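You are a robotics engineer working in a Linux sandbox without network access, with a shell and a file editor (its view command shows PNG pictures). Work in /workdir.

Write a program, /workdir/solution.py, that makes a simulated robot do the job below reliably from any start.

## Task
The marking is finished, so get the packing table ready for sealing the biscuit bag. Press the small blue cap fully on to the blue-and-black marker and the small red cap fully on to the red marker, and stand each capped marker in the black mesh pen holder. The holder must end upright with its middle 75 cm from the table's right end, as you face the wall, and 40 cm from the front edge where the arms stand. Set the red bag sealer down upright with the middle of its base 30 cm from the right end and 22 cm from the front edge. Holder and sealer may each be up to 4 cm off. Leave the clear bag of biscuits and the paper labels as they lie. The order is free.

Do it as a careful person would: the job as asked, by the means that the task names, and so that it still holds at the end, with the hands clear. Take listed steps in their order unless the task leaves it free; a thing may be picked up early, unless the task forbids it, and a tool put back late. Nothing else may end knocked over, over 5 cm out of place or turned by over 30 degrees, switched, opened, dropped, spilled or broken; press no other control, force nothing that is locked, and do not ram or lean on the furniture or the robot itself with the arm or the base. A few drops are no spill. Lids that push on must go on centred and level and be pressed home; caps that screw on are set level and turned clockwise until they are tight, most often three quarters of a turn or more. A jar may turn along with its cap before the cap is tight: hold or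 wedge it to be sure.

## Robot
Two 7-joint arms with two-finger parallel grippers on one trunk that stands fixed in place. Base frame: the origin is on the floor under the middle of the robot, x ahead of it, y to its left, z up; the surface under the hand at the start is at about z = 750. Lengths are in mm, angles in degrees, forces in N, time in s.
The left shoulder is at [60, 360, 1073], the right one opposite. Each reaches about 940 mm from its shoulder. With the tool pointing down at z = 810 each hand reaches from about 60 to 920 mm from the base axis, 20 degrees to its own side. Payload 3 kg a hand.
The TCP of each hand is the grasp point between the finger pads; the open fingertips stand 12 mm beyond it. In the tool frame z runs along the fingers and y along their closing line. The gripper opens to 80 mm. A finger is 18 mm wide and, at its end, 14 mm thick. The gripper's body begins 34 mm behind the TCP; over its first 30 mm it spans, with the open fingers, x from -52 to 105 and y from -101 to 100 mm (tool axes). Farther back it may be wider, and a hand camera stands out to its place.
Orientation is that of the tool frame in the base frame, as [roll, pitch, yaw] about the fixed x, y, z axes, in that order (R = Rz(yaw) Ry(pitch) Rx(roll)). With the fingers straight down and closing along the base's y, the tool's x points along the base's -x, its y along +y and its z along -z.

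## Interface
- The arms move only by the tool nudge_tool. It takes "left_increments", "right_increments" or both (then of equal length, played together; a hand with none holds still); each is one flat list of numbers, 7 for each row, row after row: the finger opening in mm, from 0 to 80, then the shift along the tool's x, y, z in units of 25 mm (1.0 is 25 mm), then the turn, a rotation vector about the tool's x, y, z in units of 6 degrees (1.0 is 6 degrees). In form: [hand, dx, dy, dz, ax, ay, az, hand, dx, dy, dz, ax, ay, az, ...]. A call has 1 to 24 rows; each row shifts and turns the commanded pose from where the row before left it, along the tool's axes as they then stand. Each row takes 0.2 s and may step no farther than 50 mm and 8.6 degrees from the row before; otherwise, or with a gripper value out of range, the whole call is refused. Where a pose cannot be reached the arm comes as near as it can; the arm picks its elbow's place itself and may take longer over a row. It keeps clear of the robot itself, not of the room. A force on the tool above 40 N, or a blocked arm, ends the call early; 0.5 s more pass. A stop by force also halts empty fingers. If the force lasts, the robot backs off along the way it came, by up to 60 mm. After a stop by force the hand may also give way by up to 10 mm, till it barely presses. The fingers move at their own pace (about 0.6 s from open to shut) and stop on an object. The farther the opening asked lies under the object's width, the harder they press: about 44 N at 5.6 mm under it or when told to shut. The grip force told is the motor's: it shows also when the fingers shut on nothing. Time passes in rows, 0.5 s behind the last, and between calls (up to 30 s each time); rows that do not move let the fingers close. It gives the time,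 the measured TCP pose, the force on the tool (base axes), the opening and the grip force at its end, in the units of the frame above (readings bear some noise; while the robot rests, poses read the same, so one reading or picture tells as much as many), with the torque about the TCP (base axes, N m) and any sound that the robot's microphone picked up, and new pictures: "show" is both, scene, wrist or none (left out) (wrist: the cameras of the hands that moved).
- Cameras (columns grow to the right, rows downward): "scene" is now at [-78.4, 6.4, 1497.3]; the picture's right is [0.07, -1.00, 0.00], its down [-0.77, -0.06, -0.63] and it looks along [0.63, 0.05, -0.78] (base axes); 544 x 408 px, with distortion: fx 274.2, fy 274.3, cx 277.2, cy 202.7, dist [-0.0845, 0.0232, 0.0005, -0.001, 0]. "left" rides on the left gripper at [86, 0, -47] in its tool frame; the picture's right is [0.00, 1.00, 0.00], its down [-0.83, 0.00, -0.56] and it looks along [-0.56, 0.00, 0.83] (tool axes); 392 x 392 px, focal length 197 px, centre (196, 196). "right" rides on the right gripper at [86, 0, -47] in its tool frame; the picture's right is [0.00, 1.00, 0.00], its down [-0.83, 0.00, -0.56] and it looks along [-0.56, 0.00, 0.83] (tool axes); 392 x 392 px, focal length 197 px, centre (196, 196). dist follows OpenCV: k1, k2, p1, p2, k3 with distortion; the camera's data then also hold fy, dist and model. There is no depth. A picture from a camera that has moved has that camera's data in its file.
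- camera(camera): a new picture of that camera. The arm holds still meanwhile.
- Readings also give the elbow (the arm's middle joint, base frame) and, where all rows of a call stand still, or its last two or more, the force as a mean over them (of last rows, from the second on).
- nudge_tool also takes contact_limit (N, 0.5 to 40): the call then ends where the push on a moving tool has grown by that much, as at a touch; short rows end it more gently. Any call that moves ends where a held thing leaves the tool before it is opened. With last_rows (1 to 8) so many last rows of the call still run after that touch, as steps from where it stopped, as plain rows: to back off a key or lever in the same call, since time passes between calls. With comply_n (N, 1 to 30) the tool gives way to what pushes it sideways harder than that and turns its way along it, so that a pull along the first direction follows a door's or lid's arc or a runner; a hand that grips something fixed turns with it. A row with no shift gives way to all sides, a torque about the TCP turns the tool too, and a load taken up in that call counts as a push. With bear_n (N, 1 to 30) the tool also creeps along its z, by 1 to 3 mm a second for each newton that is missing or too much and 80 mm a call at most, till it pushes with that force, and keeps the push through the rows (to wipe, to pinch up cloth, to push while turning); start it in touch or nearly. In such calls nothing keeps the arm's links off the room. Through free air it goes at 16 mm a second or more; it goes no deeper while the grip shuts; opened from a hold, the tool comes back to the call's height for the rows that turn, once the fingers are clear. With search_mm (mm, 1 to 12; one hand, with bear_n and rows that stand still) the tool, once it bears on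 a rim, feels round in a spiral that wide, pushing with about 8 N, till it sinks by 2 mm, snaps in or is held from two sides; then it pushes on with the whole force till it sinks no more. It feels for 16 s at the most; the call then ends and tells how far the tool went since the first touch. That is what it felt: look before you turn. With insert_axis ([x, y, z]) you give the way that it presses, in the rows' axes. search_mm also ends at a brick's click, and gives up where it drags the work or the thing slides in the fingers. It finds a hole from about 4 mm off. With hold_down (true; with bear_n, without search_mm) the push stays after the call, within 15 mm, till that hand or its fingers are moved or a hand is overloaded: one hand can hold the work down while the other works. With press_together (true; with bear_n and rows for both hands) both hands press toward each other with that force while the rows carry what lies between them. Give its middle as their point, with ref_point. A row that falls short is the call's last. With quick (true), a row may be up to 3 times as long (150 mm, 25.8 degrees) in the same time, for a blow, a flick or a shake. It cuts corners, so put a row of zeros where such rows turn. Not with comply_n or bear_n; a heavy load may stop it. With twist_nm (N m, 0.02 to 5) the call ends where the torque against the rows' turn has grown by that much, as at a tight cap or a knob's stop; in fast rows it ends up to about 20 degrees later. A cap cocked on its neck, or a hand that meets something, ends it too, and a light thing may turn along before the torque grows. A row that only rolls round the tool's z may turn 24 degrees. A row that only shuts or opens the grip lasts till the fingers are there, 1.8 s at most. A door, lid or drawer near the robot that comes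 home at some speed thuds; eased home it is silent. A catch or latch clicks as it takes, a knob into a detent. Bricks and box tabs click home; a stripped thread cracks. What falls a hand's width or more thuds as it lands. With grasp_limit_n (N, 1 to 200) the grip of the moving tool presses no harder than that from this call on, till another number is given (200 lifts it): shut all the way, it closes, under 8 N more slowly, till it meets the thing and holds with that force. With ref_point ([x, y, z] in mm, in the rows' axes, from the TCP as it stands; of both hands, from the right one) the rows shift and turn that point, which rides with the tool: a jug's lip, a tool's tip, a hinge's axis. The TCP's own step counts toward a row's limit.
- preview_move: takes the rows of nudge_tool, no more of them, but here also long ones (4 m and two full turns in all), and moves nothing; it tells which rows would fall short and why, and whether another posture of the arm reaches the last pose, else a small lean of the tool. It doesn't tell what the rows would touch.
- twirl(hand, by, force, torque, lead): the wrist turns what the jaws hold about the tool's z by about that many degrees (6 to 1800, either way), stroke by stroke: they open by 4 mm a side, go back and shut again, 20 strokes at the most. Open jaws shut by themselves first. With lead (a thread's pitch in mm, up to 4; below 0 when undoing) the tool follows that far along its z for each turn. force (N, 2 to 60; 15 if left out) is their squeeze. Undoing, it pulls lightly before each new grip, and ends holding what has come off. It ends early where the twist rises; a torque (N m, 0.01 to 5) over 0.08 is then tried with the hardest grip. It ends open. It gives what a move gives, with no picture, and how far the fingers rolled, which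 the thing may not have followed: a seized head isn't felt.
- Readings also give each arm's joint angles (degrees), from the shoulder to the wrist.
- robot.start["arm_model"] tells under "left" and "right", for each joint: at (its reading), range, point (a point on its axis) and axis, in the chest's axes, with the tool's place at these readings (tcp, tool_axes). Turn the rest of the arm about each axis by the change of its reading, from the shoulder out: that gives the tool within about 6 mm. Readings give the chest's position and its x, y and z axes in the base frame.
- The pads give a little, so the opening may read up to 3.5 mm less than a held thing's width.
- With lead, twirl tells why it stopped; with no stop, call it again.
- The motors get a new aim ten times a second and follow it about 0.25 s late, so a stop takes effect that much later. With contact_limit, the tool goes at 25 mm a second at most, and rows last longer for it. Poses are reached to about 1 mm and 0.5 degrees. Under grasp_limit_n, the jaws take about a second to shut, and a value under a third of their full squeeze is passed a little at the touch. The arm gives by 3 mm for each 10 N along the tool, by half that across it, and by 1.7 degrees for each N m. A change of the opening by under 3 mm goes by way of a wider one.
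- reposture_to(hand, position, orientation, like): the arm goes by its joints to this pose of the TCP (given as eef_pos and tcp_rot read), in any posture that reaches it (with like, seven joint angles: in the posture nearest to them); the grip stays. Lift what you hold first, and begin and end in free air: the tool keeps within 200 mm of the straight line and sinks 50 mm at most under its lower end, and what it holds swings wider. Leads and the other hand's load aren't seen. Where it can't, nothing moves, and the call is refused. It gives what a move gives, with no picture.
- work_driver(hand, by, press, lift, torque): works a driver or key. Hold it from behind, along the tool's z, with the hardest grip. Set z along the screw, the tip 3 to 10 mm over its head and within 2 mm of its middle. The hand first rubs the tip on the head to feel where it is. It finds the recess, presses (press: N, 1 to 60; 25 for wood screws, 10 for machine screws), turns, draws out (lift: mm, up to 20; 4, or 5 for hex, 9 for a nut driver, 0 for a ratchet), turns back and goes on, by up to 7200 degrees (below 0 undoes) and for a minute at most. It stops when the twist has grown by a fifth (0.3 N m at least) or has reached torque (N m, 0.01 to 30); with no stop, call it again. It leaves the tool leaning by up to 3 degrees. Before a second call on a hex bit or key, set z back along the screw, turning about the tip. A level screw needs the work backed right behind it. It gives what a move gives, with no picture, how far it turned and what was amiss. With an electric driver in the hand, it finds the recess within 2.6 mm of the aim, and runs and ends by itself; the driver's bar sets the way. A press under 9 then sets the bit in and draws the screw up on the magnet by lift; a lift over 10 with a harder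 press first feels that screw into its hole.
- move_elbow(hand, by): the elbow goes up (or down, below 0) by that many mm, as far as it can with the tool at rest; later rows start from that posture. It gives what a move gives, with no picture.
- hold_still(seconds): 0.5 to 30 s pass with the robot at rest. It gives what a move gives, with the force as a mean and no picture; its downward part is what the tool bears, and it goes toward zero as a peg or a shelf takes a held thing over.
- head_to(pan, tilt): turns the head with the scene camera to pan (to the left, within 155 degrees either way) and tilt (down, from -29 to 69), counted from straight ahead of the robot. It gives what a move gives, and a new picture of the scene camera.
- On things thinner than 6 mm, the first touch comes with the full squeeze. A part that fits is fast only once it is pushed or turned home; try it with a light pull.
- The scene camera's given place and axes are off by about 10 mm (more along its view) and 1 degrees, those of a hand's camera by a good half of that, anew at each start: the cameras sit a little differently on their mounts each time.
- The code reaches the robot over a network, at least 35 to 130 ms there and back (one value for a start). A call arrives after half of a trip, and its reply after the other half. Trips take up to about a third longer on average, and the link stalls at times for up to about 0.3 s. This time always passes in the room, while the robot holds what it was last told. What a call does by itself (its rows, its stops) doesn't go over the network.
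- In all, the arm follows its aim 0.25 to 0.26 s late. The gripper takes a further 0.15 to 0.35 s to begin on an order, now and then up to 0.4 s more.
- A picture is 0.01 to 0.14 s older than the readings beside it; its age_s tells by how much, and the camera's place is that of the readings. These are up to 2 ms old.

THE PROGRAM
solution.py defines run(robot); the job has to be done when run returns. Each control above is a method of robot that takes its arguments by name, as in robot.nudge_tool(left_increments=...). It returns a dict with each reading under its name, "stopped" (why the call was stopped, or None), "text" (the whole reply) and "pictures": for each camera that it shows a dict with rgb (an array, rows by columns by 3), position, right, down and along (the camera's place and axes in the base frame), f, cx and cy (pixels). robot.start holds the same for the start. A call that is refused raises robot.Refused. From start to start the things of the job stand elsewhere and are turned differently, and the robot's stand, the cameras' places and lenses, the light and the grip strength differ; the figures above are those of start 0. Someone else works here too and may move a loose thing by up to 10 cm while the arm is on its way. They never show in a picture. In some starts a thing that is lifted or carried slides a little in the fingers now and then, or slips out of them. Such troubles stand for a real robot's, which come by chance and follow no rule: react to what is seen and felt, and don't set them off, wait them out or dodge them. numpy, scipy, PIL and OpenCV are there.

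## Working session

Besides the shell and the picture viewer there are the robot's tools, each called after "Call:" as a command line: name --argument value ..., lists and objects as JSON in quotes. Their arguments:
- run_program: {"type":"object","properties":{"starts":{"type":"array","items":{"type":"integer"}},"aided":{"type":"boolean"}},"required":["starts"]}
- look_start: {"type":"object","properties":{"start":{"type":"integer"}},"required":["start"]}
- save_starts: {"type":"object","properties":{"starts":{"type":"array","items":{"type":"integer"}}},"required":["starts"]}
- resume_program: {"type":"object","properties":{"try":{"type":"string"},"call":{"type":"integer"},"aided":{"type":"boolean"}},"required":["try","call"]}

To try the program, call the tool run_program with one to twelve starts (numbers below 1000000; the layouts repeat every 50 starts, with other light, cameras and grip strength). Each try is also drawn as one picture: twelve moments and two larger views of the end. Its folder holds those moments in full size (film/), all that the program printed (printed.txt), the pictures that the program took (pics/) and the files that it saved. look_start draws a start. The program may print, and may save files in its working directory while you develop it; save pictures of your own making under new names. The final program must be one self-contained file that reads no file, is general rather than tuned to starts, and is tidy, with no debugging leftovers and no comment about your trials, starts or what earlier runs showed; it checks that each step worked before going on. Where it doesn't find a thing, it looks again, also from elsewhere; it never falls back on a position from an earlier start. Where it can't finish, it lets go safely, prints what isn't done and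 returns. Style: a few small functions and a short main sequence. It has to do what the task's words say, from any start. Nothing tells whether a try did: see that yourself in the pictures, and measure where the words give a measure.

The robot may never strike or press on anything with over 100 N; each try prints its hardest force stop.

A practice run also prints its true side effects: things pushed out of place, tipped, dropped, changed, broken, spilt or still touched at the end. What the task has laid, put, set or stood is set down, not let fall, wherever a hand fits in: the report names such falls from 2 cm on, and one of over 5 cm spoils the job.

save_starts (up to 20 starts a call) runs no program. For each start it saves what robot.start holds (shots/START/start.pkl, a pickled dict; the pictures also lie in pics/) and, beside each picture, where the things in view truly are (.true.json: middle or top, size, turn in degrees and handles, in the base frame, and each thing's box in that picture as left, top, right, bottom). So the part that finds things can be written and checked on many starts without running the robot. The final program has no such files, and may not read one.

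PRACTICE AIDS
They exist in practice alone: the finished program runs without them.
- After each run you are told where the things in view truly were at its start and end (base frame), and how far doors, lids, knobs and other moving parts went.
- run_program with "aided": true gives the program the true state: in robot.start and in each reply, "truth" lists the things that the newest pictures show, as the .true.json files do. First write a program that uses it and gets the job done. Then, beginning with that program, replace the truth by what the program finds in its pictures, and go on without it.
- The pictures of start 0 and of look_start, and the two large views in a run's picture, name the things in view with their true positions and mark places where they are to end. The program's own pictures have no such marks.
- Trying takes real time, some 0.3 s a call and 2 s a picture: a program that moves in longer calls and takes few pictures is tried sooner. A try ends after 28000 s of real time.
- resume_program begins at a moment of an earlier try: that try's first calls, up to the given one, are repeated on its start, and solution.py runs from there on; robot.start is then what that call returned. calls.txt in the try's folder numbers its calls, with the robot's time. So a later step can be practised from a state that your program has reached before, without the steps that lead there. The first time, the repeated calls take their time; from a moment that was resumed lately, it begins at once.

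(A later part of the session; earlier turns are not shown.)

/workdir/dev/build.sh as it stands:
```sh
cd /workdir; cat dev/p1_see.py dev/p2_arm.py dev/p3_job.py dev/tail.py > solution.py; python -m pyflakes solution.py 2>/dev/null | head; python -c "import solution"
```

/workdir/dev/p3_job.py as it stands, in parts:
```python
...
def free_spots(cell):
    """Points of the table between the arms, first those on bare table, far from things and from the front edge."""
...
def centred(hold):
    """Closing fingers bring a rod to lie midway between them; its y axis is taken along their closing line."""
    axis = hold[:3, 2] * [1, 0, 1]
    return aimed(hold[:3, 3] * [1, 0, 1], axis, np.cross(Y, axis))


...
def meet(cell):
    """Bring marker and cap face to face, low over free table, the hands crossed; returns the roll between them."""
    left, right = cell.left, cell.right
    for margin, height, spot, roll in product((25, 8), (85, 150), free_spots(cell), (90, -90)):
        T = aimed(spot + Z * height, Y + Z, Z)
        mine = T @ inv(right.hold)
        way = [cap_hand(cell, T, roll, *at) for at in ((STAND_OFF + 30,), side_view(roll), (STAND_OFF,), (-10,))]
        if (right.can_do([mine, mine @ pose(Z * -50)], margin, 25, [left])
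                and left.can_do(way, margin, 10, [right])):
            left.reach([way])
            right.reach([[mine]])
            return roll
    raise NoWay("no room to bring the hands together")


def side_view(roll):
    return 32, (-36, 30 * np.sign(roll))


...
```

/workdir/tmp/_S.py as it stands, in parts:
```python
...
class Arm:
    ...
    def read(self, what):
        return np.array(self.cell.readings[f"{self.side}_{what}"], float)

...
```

```bash
cd /workdir/dev; python - <<'EOF'
s=open('p3_job.py').read()
s=s.replace("axis, np.cross(Y, axis))","axis, np.cross(axis, Y))")
s=s.replace("free_spots(cell), (90, -90)):","free_spots(cell), (-90, 90)):")
s=s.replace("return 32, (-36, 30 * np.sign(roll))","return 32, (-36, -30 * np.sign(roll))")
open('p3_job.py','w').write(s)
EOF
export OMP_NUM_THREADS=1 OPENBLAS_NUM_THREADS=1; timeout 200 python kin.py 0 6
```

```text
0  [[240, 810, 85], [210, 420, 85], 'The table is ready.']  543 7s 
1  [[210, 810, 85], [210, 420, 85], 'The table is ready.']  560 9s 
2  [[240, 810, 85], [180, 420, 85], 'The table is ready.']  551 8s 
3  [[240, 810, 85], [210, 420, 85], 'The table is ready.']  553 9s 
4  [[240, 810, 85], [210, 420, 85], 'The table is ready.']  557 8s 
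5  [[240, 810, 85], [210, 420, 85], 'The table is ready.']  557 8s 
```

```bash
cd /workdir; sh dev/build.sh; cd dev; export OMP_NUM_THREADS=1 OPENBLAS_NUM_THREADS=1; (timeout 1500 python kin.py 6 40 > ../tmp/kin_a.txt 2>&1 &)
```

```text
(no output)
```

Call:
run_program --starts '[2,3,5,8]' --aided true

```text
start 2: the program ran to its end; ended at 283 s after 206 calls; force stops 0; side effects: none; picture: runs/017_start2/film.png
truly, at the start (base frame, mm): mesh pen holder middle [703.0, 298.0, 796.0], turned -77.0 degrees; packing table top [740.0, 50.0, 750.0], turned -90.0 degrees; blue marker pen middle [455.0, 130.0, 755.0], turned -90.0 degrees; red marker pen middle [585.0, -200.0, 755.0], turned -91.0 degrees; bag sealer middle [799.0, -219.0, 789.0], turned 49.0 degrees; sealer arm middle [753.0, -272.0, 919.0], turned to 0.1 degrees (shut 0.0, open 70.0); red marker cap middle [620.0, -150.0, 763.0], turned -90.0 degrees; pillow biscuit middle [594.0, -56.0, 755.0], turned -102.0 degrees; chocolate tart middle [610.0, -32.0, 766.0], turned -33.0 degrees; pillow biscuit middle [599.0, -36.0, 755.0], turned -68.0 degrees; pillow biscuit middle [584.0, -6.0, 765.0], turned 32.0 degrees; pillow biscuit middle [584.0, -17.0, 755.0], turned -3.0 degrees; pillow biscuit middle [634.0, -20.0, 755.0], turned -60.0 degrees; pillow biscuit middle [604.0, -10.0, 755.0], turned 20.0 degrees; pillow biscuit middle [622.0, -5.0, 755.0], turned -2.0 degrees; pillow biscuit middle [590.0, 16.0, 767.0], turned 23.0 degrees
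truly, at the end (base frame, mm): mesh pen holder middle [800.0, 136.0, 796.0], turned -76.0 degrees; packing table top [740.0, 50.0, 750.0], turned -90.0 degrees; blue marker pen middle [767.0, 156.0, 818.0], turned 170.0 degrees; red marker pen middle [780.0, 102.0, 818.0], turned 19.0 degrees; bag sealer middle [605.0, -331.0, 789.0], turned 48.0 degrees; sealer arm middle [558.0, -383.0, 920.0], turned to 0.1 degrees (shut 0.0, open 70.0); sealer timer dial middle [692.0, -236.0, 780.0], turned to 77.1 degrees (shut 0.0, open 270.0); sticky label middle [620.0, 237.0, 752.0], turned -59.0 degrees; blue marker cap middle [754.0, 164.0, 872.0], turned -71.0 degrees; red marker cap middle [773.0, 90.0, 873.0], turned -53.0 degrees; pillow biscuit middle [594.0, -56.0, 755.0], turned -102.0 degrees; chocolate tart middle [610.0, -32.0, 766.0], turned -33.0 degrees; pillow biscuit middle [559.0, 20.0, 755.0], turned -69.0 degrees; pillow biscuit middle [590.0, 16.0, 767.0], turned 23.0 degrees; pillow biscuit middle [634.0, -20.0, 755.0], turned -60.0 degrees; pillow biscuit middle [584.0, -6.0, 765.0], turned 32.0 degrees
truly, parts that move: sealer arm turns from 0 (shut) to 70 (open) degrees: 0.1 at the start, 0 to 0.3 on the way, 0.1 at the end; sealer timer dial turns from 0 (shut) to 270 (open) degrees: 77.1 at the start, 77.1 to 77.1 on the way, 77.1 at the end
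32 SLID ('right', 'blue marker') [0.4 0.  7.7] -> [4.1 0.2 8. ] w 8.9 z 781 down [0. 0. 1.] 91
49 hold blue marker d [ 1.  -3.5] -1.0 0.83 102 err [ 0.2  0.3 -0.3]
49 hold blue cap d [-2.3 -1.1] 3.5 0.88 49 err [-1.5 -0.2 -0.8]
55 press (0, 0) 0.8 True F [-1.2  1.4  0.1]
56 press (0, 0) 0.5 True F [-2.2  3.7 -7.6]
61 SLID ('left', 'blue marker') [-1.   0.  64.2] -> [ 1.6 -0.2 64.6] w 9.6 z 988 down [0.1 0.1 1. ] 8
62 hold blue marker d [ 0.6 -0.6] -2.5 1.0 118 err [-2.  -0.2 -0.1]
83 SETBACK the red marker was missed do>cap_marker>fetch>pick
112 SLID ('right', 'red marker') [0.3 0.  7.6] -> [2.3 0.2 6.4] w 8.8 z 842 down [0.7 0.  0.7] 45
117 hold red marker d [ 1.7 -0. ] -0.5 0.93 117 err [0.5 0.1 1.9]
117 hold red cap d [-1.5 -0.2] 3.8 0.92 49 err [-1.2  0.1 -0.5]
123 press (0, 0) -0.9 True F [-1.9  0.6 -1.4]
124 press (0, 0) -1.2 True F [-2.6  2.6 -5.7]
129 SLID ('left', 'red marker') [-1.8  0.  62.7] -> [ 0.7 -0.3 64.4] w 9.9 z 988 down [ 0.  -0.2  1. ] 10
130 hold red marker d [-0.5 -2. ] -2.9 1.0 115 err [-3.1 -0.3 -0.3]
146 SLID ('right', 'sealer') [-38.7   0.1 227.4] -> [-27.3   0.2 229.9] w 37.1 z 1034 down [-0. -0.  1.] 3
147 SLID ('right', 'sealer') [-27.3   0.2 229.9] -> [-19.4   0.3 229.9] w 37.1 z 1033 down [-0. -0.  1.] 5
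The table is ready.
calls 159 pics 31 cpu 27

start 3: the program ran to its end; ended at 253 s after 183 calls; force stops 0; side effects: none; picture: runs/017_start3/film.png
truly, at the start (base frame, mm): mesh pen holder middle [699.0, 282.0, 796.0], turned 34.0 degrees; packing table top [690.0, 50.0, 750.0], turned -90.0 degrees; blue marker pen middle [405.0, 130.0, 755.0], turned -90.0 degrees; red marker pen middle [535.0, -200.0, 755.0], turned -90.0 degrees; bag sealer middle [720.0, -243.0, 789.0], turned -120.0 degrees; sealer arm middle [755.0, -182.0, 919.0], turned to 0.1 degrees (shut 0.0, open 70.0); red marker cap middle [570.0, -150.0, 763.0], turned -90.0 degrees; blue marker cap middle [600.0, 150.0, 763.0], turned -90.0 degrees; sticky label middle [570.0, 237.0, 752.0], turned -59.0 degrees; backing paper middle [570.0, 237.0, 750.0], turned -59.0 degrees; chocolate tart middle [560.0, -32.0, 766.0], turned -33.0 degrees; pillow biscuit middle [544.0, -56.0, 755.0], turned -102.0 degrees; pillow biscuit middle [534.0, -6.0, 765.0], turned 32.0 degrees; pillow biscuit middle [534.0, -17.0, 755.0], turned -3.0 degrees; pillow biscuit middle [540.0, 16.0, 767.0], turned 23.0 degrees; pillow biscuit middle [554.0, -10.0, 755.0], turned 20.0 degrees
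truly, at the end (base frame, mm): mesh pen holder middle [749.0, 134.0, 796.0], turned 34.0 degrees; packing table top [690.0, 50.0, 750.0], turned -90.0 degrees; blue marker pen middle [712.0, 142.0, 818.0], turned 140.0 degrees; red marker pen middle [756.0, 173.0, 818.0], turned -11.0 degrees; bag sealer middle [576.0, -306.0, 789.0], turned -120.0 degrees; sealer arm middle [611.0, -245.0, 920.0], turned to -0.0 degrees (shut 0.0, open 70.0); blue marker cap middle [696.0, 145.0, 872.0], turned -109.0 degrees; sticky label middle [570.0, 237.0, 752.0], turned -59.0 degrees; red marker cap middle [760.0, 187.0, 872.0], turned -60.0 degrees; sealer timer dial middle [512.0, -417.0, 780.0], turned to 77.1 degrees (shut 0.0, open 270.0); pillow biscuit middle [540.0, 16.0, 767.0], turned 23.0 degrees; pillow biscuit middle [544.0, -56.0, 755.0], turned -102.0 degrees; pillow biscuit middle [509.0, 21.0, 755.0], turned -69.0 degrees; chocolate tart middle [560.0, -32.0, 766.0], turned -33.0 degrees; pillow biscuit middle [527.0, 15.0, 755.0], turned 16.0 degrees; chocolate tart middle [554.0, 18.0, 756.0], turned -72.0 degrees
truly, parts that move: sealer arm turns from 0 (shut) to 70 (open) degrees: 0.1 at the start, -0 to 0.1 on the way, -0 at the end; sealer timer dial turns from 0 (shut) to 270 (open) degrees: 77.1 at the start, 77.1 to 77.1 on the way, 77.1 at the end; sealer switch pin slides from 0 (shut) to 5 (open) mm: -0 at the start, -0 to -0 on the way, -0 at the end
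50 hold blue marker d [0.5 0.9] -0.6 0.79 108 err [0.1 0.3 2. ]
50 hold blue cap d [-1.1 -1.9] 1.2 0.86 47 err [-1.4 -0.1 -1.4]
56 press (0, 0) -0.6 True F [  0.4   1.1 -12.5]
62 hold blue marker d [ 0.1 -1.2] -0.0 0.93 112 err [0.4 0.2 0.9]
64 SLID ('left', 'blue marker') [ 0.3  0.  62.7] -> [ 0.7  0.2 65.3] w 9.5 z 897 down [ 0.2 -0.1  1. ] 11
97 hold red marker d [ 0.6 -0.1] -0.3 0.93 125 err [ 0.7 -0.2  1.1]
97 hold red cap d [-1.4 -1.3] 0.2 0.75 47 err [-1.  -0.  -1.6]
101 press (0, 0) -0.0 True F [-0.3 -0.7  0.7]
102 press (0, 0) 0.2 True F [-2.1 -0.9 -0.5]
108 hold red marker d [-0.1 -0.4] 0.3 0.91 111 err [-0.3  0.2  1.2]
127 SLID ('right', 'sealer') [ 36.3   0.4 227.6] -> [ 27.   -0.9 229.2] w 36.9 z 1035 down [-0. -0.  1.] 3
The table is ready.
calls 139 pics 26 cpu 24

start 5: the program ran to its end; ended at 244 s after 177 calls; force stops 0; side effects: none; picture: runs/017_start5/film.png
truly, at the start (base frame, mm): mesh pen holder middle [707.0, 379.0, 796.0], turned 123.0 degrees; packing table top [690.0, 100.0, 750.0], turned -90.0 degrees; blue marker pen middle [405.0, 180.0, 755.0], turned -90.0 degrees; red marker pen middle [535.0, -150.0, 755.0], turned -90.0 degrees; bag sealer middle [796.0, -241.0, 789.0], turned -15.0 degrees; sealer arm middle [728.0, -222.0, 919.0], turned to 0.1 degrees (shut 0.0, open 70.0); red marker cap middle [570.0, -100.0, 763.0], turned -90.0 degrees; sticky label middle [569.0, 287.0, 752.0], turned -59.0 degrees; backing paper middle [569.0, 287.0, 750.0], turned -59.0 degrees; chocolate tart middle [560.0, 18.0, 766.0], turned -33.0 degrees; pillow biscuit middle [544.0, -6.0, 755.0], turned -102.0 degrees; blue marker cap middle [600.0, 200.0, 763.0], turned -90.0 degrees; pillow biscuit middle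 [549.0, 14.0, 755.0], turned -68.0 degrees; pillow biscuit middle [564.0, 27.0, 755.0], turned 17.0 degrees; pillow biscuit middle [584.0, 30.0, 755.0], turned -60.0 degrees; pillow biscuit middle [534.0, 44.0, 765.0], turned 32.0 degrees
truly, at the end (base frame, mm): mesh pen holder middle [749.0, 186.0, 796.0], turned 123.0 degrees; packing table top [690.0, 100.0, 750.0], turned -90.0 degrees; blue marker pen middle [710.0, 194.0, 818.0], turned 105.0 degrees; red marker pen middle [757.0, 223.0, 818.0], turned -26.0 degrees; bag sealer middle [562.0, -262.0, 791.0], turned -16.0 degrees; sealer arm middle [493.0, -245.0, 920.0], turned to 0.5 degrees (shut 0.0, open 70.0); blue marker cap middle [696.0, 197.0, 872.0], turned -110.0 degrees; sealer timer dial middle [685.0, -297.0, 783.0], turned to 77.1 degrees (shut 0.0, open 270.0); sticky label middle [569.0, 287.0, 752.0], turned -59.0 degrees; red marker cap middle [760.0, 239.0, 872.0], turned -63.0 degrees; pillow biscuit middle [540.0, 66.0, 767.0], turned 23.0 degrees; pillow biscuit middle [509.0, 71.0, 755.0], turned -69.0 degrees; pillow biscuit middle [527.0, 65.0, 755.0], turned 16.0 degrees; chocolate tart middle [554.0, 68.0, 756.0], turned -72.0 degrees; pillow biscuit middle [534.0, 44.0, 765.0], turned 32.0 degrees; pillow biscuit middle [532.0, 50.0, 755.0], turned 27.0 degrees
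truly, parts that move: sealer arm turns from 0 (shut) to 70 (open) degrees: 0.1 at the start, -0 to 2.3 on the way, 0.5 at the end; sealer timer dial turns from 0 (shut) to 270 (open) degrees: 77.1 at the start, 77.1 to 77.1 on the way, 77.1 at the end
29 SLID ('right', 'blue marker') [0.4 0.  8.4] -> [ 3.6 -0.3  8.5] w 8.4 z 782 down [ 0. -0.  1.] 90
41 SLID ('left', 'blue cap') [-0.   0.   8.1] -> [2.2 0.8 7.7] w 9.5 z 933 down [0.  0.7 0.7] 45
47 hold blue marker d [-0.5 -1. ] -1.2 0.97 137 err [0.2 0.4 2.3]
47 hold blue cap d [-4.3 -2.1] 5.8 0.96 51 err [-2.2  0.7 -2.3]
50 press (0, 0) -0.7 True F [  3.5  -0.7 -11.5]
55 SLID ('left', 'blue marker') [-2.4  0.  60.8] -> [ 1.5  0.2 63.9] w 9.5 z 986 down [ 0.1 -0.1  1. ] 7
56 hold blue marker d [ 4.2 -0.3] -3.3 0.98 116 err [ 0.7 -0.5  2.4]
89 hold red marker d [-0.6  0.2] -0.5 0.88 121 err [0.1 0.4 1.2]
89 hold red cap d [-2.1 -2.1] 5.7 0.85 45 err [-0.8 -0.1 -1.7]
95 press (0, 0) 0.7 True F [ 0.4 -0.9 -1. ]
96 press (0, 0) 0.7 True F [-0.8 -0.6 -0.9]
101 SLID ('left', 'red marker') [-3.4  0.  63.4] -> [-1.1  0.  64.5] w 9.7 z 990 down [-0.1  0.2  1. ] 12
102 hold red marker d [3.  0.9] -2.6 0.86 100 err [0.7 0.  1.8]
121 SLID ('right', 'sealer') [-37.6   0.5 226.7] -> [-27.2   0.5 228.6] w 36.8 z 1032 down [ 0. -0.  1.] 2
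The table is ready.
calls 133 pics 26 cpu 26

start 8: the program ran to its end; ended at 243 s after 172 calls; force stops 0; side effects: none; picture: runs/017_start8/film.png
truly, at the start (base frame, mm): mesh pen holder middle [749.0, 348.0, 796.0], turned 109.0 degrees; packing table top [740.0, 50.0, 750.0], turned -90.0 degrees; blue marker pen middle [455.0, 130.0, 755.0], turned -90.0 degrees; red marker pen middle [585.0, -200.0, 755.0], turned -90.0 degrees; bag sealer middle [830.0, -320.0, 789.0], turned -58.0 degrees; sticky label middle [619.0, 237.0, 752.0], turned -59.0 degrees; backing paper middle [619.0, 237.0, 750.0], turned -59.0 degrees; blue marker cap middle [650.0, 150.0, 763.0], turned -90.0 degrees; sealer arm middle [793.0, -260.0, 920.0], turned to 0.1 degrees (shut 0.0, open 70.0); red marker cap middle [620.0, -150.0, 763.0], turned -90.0 degrees; pillow biscuit middle [590.0, 16.0, 767.0], turned 23.0 degrees; pillow biscuit middle [594.0, -56.0, 755.0], turned -102.0 degrees; chocolate tart middle [604.0, 18.0, 756.0], turned -72.0 degrees; chocolate tart middle [610.0, -32.0, 766.0], turned -33.0 degrees; pillow biscuit middle [559.0, 21.0, 755.0], turned -69.0 degrees; pillow biscuit middle [577.0, 15.0, 755.0], turned 16.0 degrees
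truly, at the end (base frame, mm): mesh pen holder middle [798.0, 133.0, 796.0], turned 109.0 degrees; packing table top [740.0, 50.0, 750.0], turned -90.0 degrees; blue marker pen middle [764.0, 150.0, 818.0], turned 171.0 degrees; red marker pen middle [781.0, 98.0, 818.0], turned -25.0 degrees; bag sealer middle [618.0, -316.0, 789.0], turned -58.0 degrees; sealer arm middle [581.0, -257.0, 919.0], turned to 0.8 degrees (shut 0.0, open 70.0); sticky label middle [619.0, 237.0, 752.0], turned -59.0 degrees; blue marker cap middle [750.0, 157.0, 872.0], turned -66.0 degrees; red marker cap middle [775.0, 85.0, 872.0], turned -76.0 degrees; pillow biscuit middle [594.0, -56.0, 755.0], turned -102.0 degrees; chocolate tart middle [610.0, -32.0, 766.0], turned -33.0 degrees; pillow biscuit middle [559.0, 21.0, 755.0], turned -69.0 degrees; pillow biscuit middle [590.0, 16.0, 767.0], turned 23.0 degrees
truly, parts that move: sealer arm turns from 0 (shut) to 70 (open) degrees: 0.1 at the start, 0 to 0.8 on the way, 0.8 at the end; sealer timer dial turns from 0 (shut) to 270 (open) degrees: 77.1 at the start, 77.1 to 77.1 on the way, 77.1 at the end
48 hold blue marker d [0.3 1.2] -0.4 0.82 115 err [-0.3  0.2  2. ]
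48 hold blue cap d [ 1.  -0.4] -1.6 0.86 48 err [ 1.6 -0.4  0.6]
52 press (0, 0) -1.6 True F [ -1.   -0.7 -11.4]
58 hold blue marker d [0.5 0.1] 3.0 0.97 118 err [1.4 0.7 1.4]
90 hold red marker d [0.4 1.1] -0.2 0.92 133 err [-0.1 -0.2  1.9]
90 hold red cap d [ 0.1 -0.3] 0.4 0.57 35 err [ 1.1 -0.5 -0.5]
94 press (0, 0) -1.8 True F [-2.4  0.7 -1. ]
95 press (0, 0) -2.0 True F [-2.8 -1.2 -7.4]
100 SLID ('left', 'red marker') [ 0.1  0.  62.4] -> [ 0.3  0.5 65.4] w 9.7 z 987 down [ 0.  -0.2  1. ] 11
101 hold red marker d [ 2.  -0.3] 2.0 0.98 119 err [1.7 0.5 2.8]
The table is ready.
calls 130 pics 26 cpu 23
```

View /workdir/runs/017_start5/film.png

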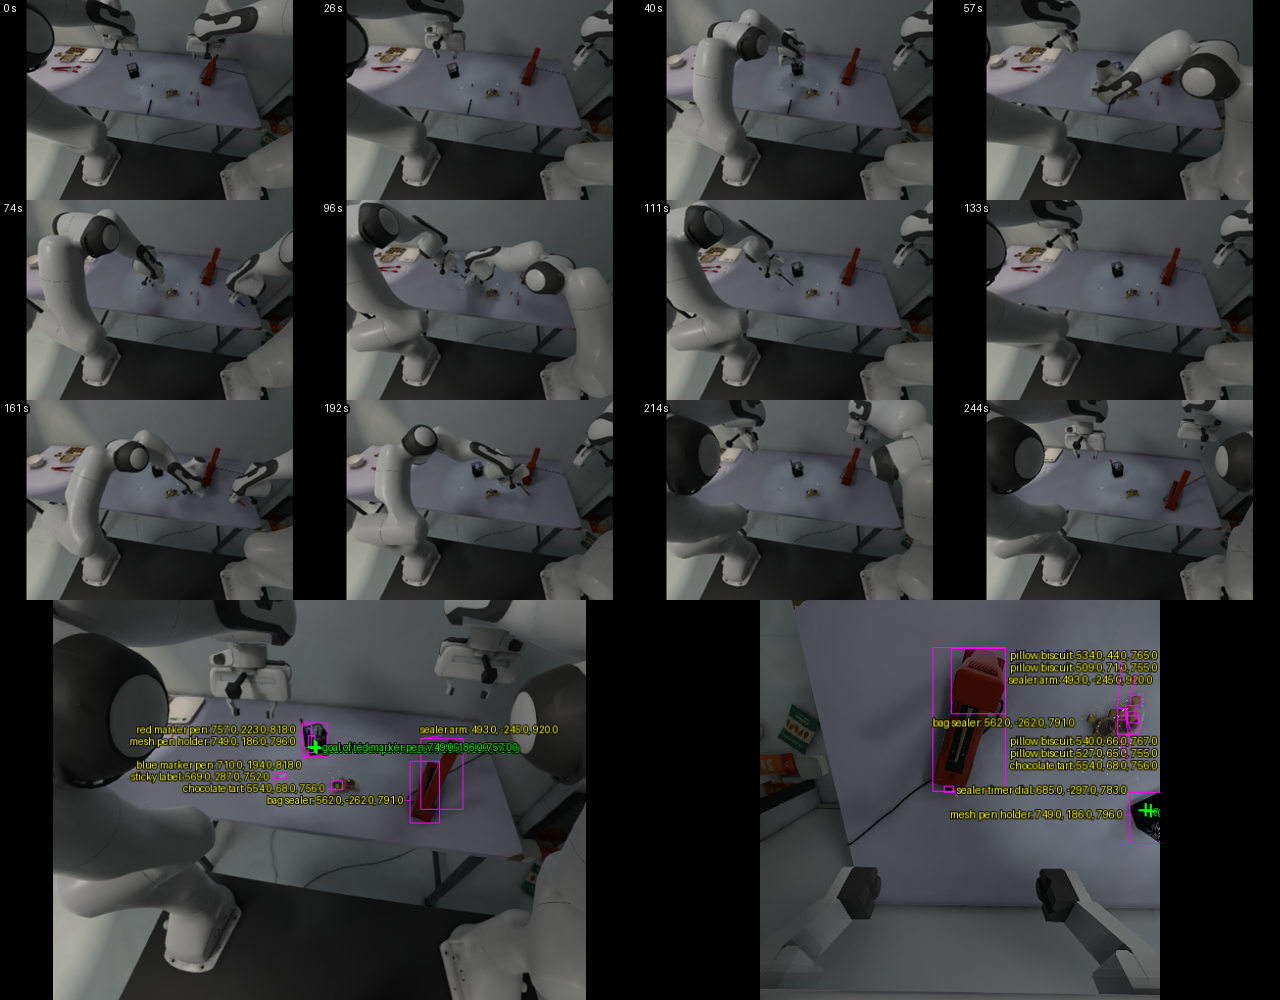

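```bash
cd /workdir; cat tmp/kin_a.txt | cut -c1-260; ls runs/017_start5 runs/017_start5/film runs/017_start5/pics | head -60
```

```text
6  [[240, 810, 85], [180, 420, 85], 'The table is ready.']  543 7s 
7  [[240, 810, 85], [210, 420, 85], 'The table is ready.']  556 6s 
8  [[240, 810, 85], [210, 420, 85], 'The table is ready.']  556 9s 
9  [[240, 810, 85], [120, 450, 85], 'The table is ready.']  546 8s 
10  [[240, 810, 85], [210, 390, 85], 'The table is ready.']  569 8s 
11  [[240, 810, 85], [180, 420, 85], 'The table is ready.']  553 6s 
12  [[240, 810, 85], [240, 450, 85], 'The table is ready.']  543 7s 
13  [[210, 810, 85], [210, 420, 85], 'The table is ready.']  543 8s 
14  [[240, 810, 85], [240, 810, 85], 'The table is ready.']  560 9s 
15  [[240, 810, 85], [210, 420, 85], 'The table is ready.']  548 14s 
16  [[240, 810, 85], [210, 420, 85], 'The table is ready.']  543 17s 
17  [[240, 810, 85], [210, 420, 85], 'The table is ready.']  553 6s 
18  [[240, 810, 85], [210, 420, 85], 'The table is ready.']  533 6s 
19  [[240, 810, 85], [210, 420, 85], 'The table is ready.']  542 5s 
20  [[240, 810, 85], [240, 810, 85], 'The table is ready.']  566 6s 
21  [[240, 810, 85], [210, 420, 85], 'The table is ready.']  549 5s 
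22  [[210, 810, 85], [210, 390, 85], 'The table is ready.']  559 7s 
23  [[210, 810, 85], [210, 420, 85], 'The table is ready.']  541 5s 
24  [[240, 810, 85], [210, 420, 85], 'The table is ready.']  556 6s 
25  [[240, 810, 85], [210, 420, 85], 'The table is ready.']  554 5s 
26  [[240, 810, 85], [210, 420, 85], 'The table is ready.']  563 6s 
27  [[240, 810, 85], [210, 360, 85], 'The table is ready.']  562 8s 
28  [[240, 810, 85], [210, 420, 85], 'The table is ready.']  544 7s 
29  [[240, 810, 85], [180, 420, 85], 'The table is ready.']  547 5s 
30  [[240, 810, 85], [180, 420, 85], 'The table is ready.']  567 6s 
31  [[240, 810, 85], [270, 450, 85], 'The table is ready.']  551 5s 
32  [[240, 810, 85], [210, 840, 85], 'The table is ready.']  558 8s 
33  [[240, 810, 85], [210, 420, 85], 'The table is ready.']  545 6s 
34  [[240, 810, 85], [210, 810, 85], 'The table is ready.']  564 5s 
35  [[210, 810, 85], [210, 420, 85], 'The table is ready.']  559 6s 
36  [[240, 810, 85], [240, 810, 85], 'The table is ready.']  549 5s 
37  [[240, 810, 85], [210, 420, 85], 'The table is ready.']  555 5s 
38  [[240, 810, 85], [210, 810, 85], 'The table is ready.']  563 5s 
39  [[240, 810, 85], [240, 810, 85], 'The table is ready.']  548 5s 
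runs/017_start5:
calls.txt
film
film.png
log.pkl
pics
printed.txt
solution.py

runs/017_start5/film:
00_0s.png
01_26s.png
02_40s.png
03_57s.png
04_74s.png
05_96s.png
06_111s.png
07_133s.png
08_161s.png
09_192s.png
10_214s.png
11_244s.png

runs/017_start5/pics:
000_left.json
000_left.png
000_right.json
000_right.png
000_scene.json
000_scene.png
002_right.json
002_right.png
005_right.json
005_right.png
007_left.json
007_left.png
010_left.json
010_left.png
014_left.json
014_left.png
021_left.json
021_left.png
024_left.json
024_left.png
026_left.json
026_left.png
030_left.json
030_left.png
035_right.json
035_right.png
042_right.json
042_right.png
045_right.json
045_right.png
047_left.json
047_left.png
057_left.json
057_left.png
059_right.json
059_right.png
```

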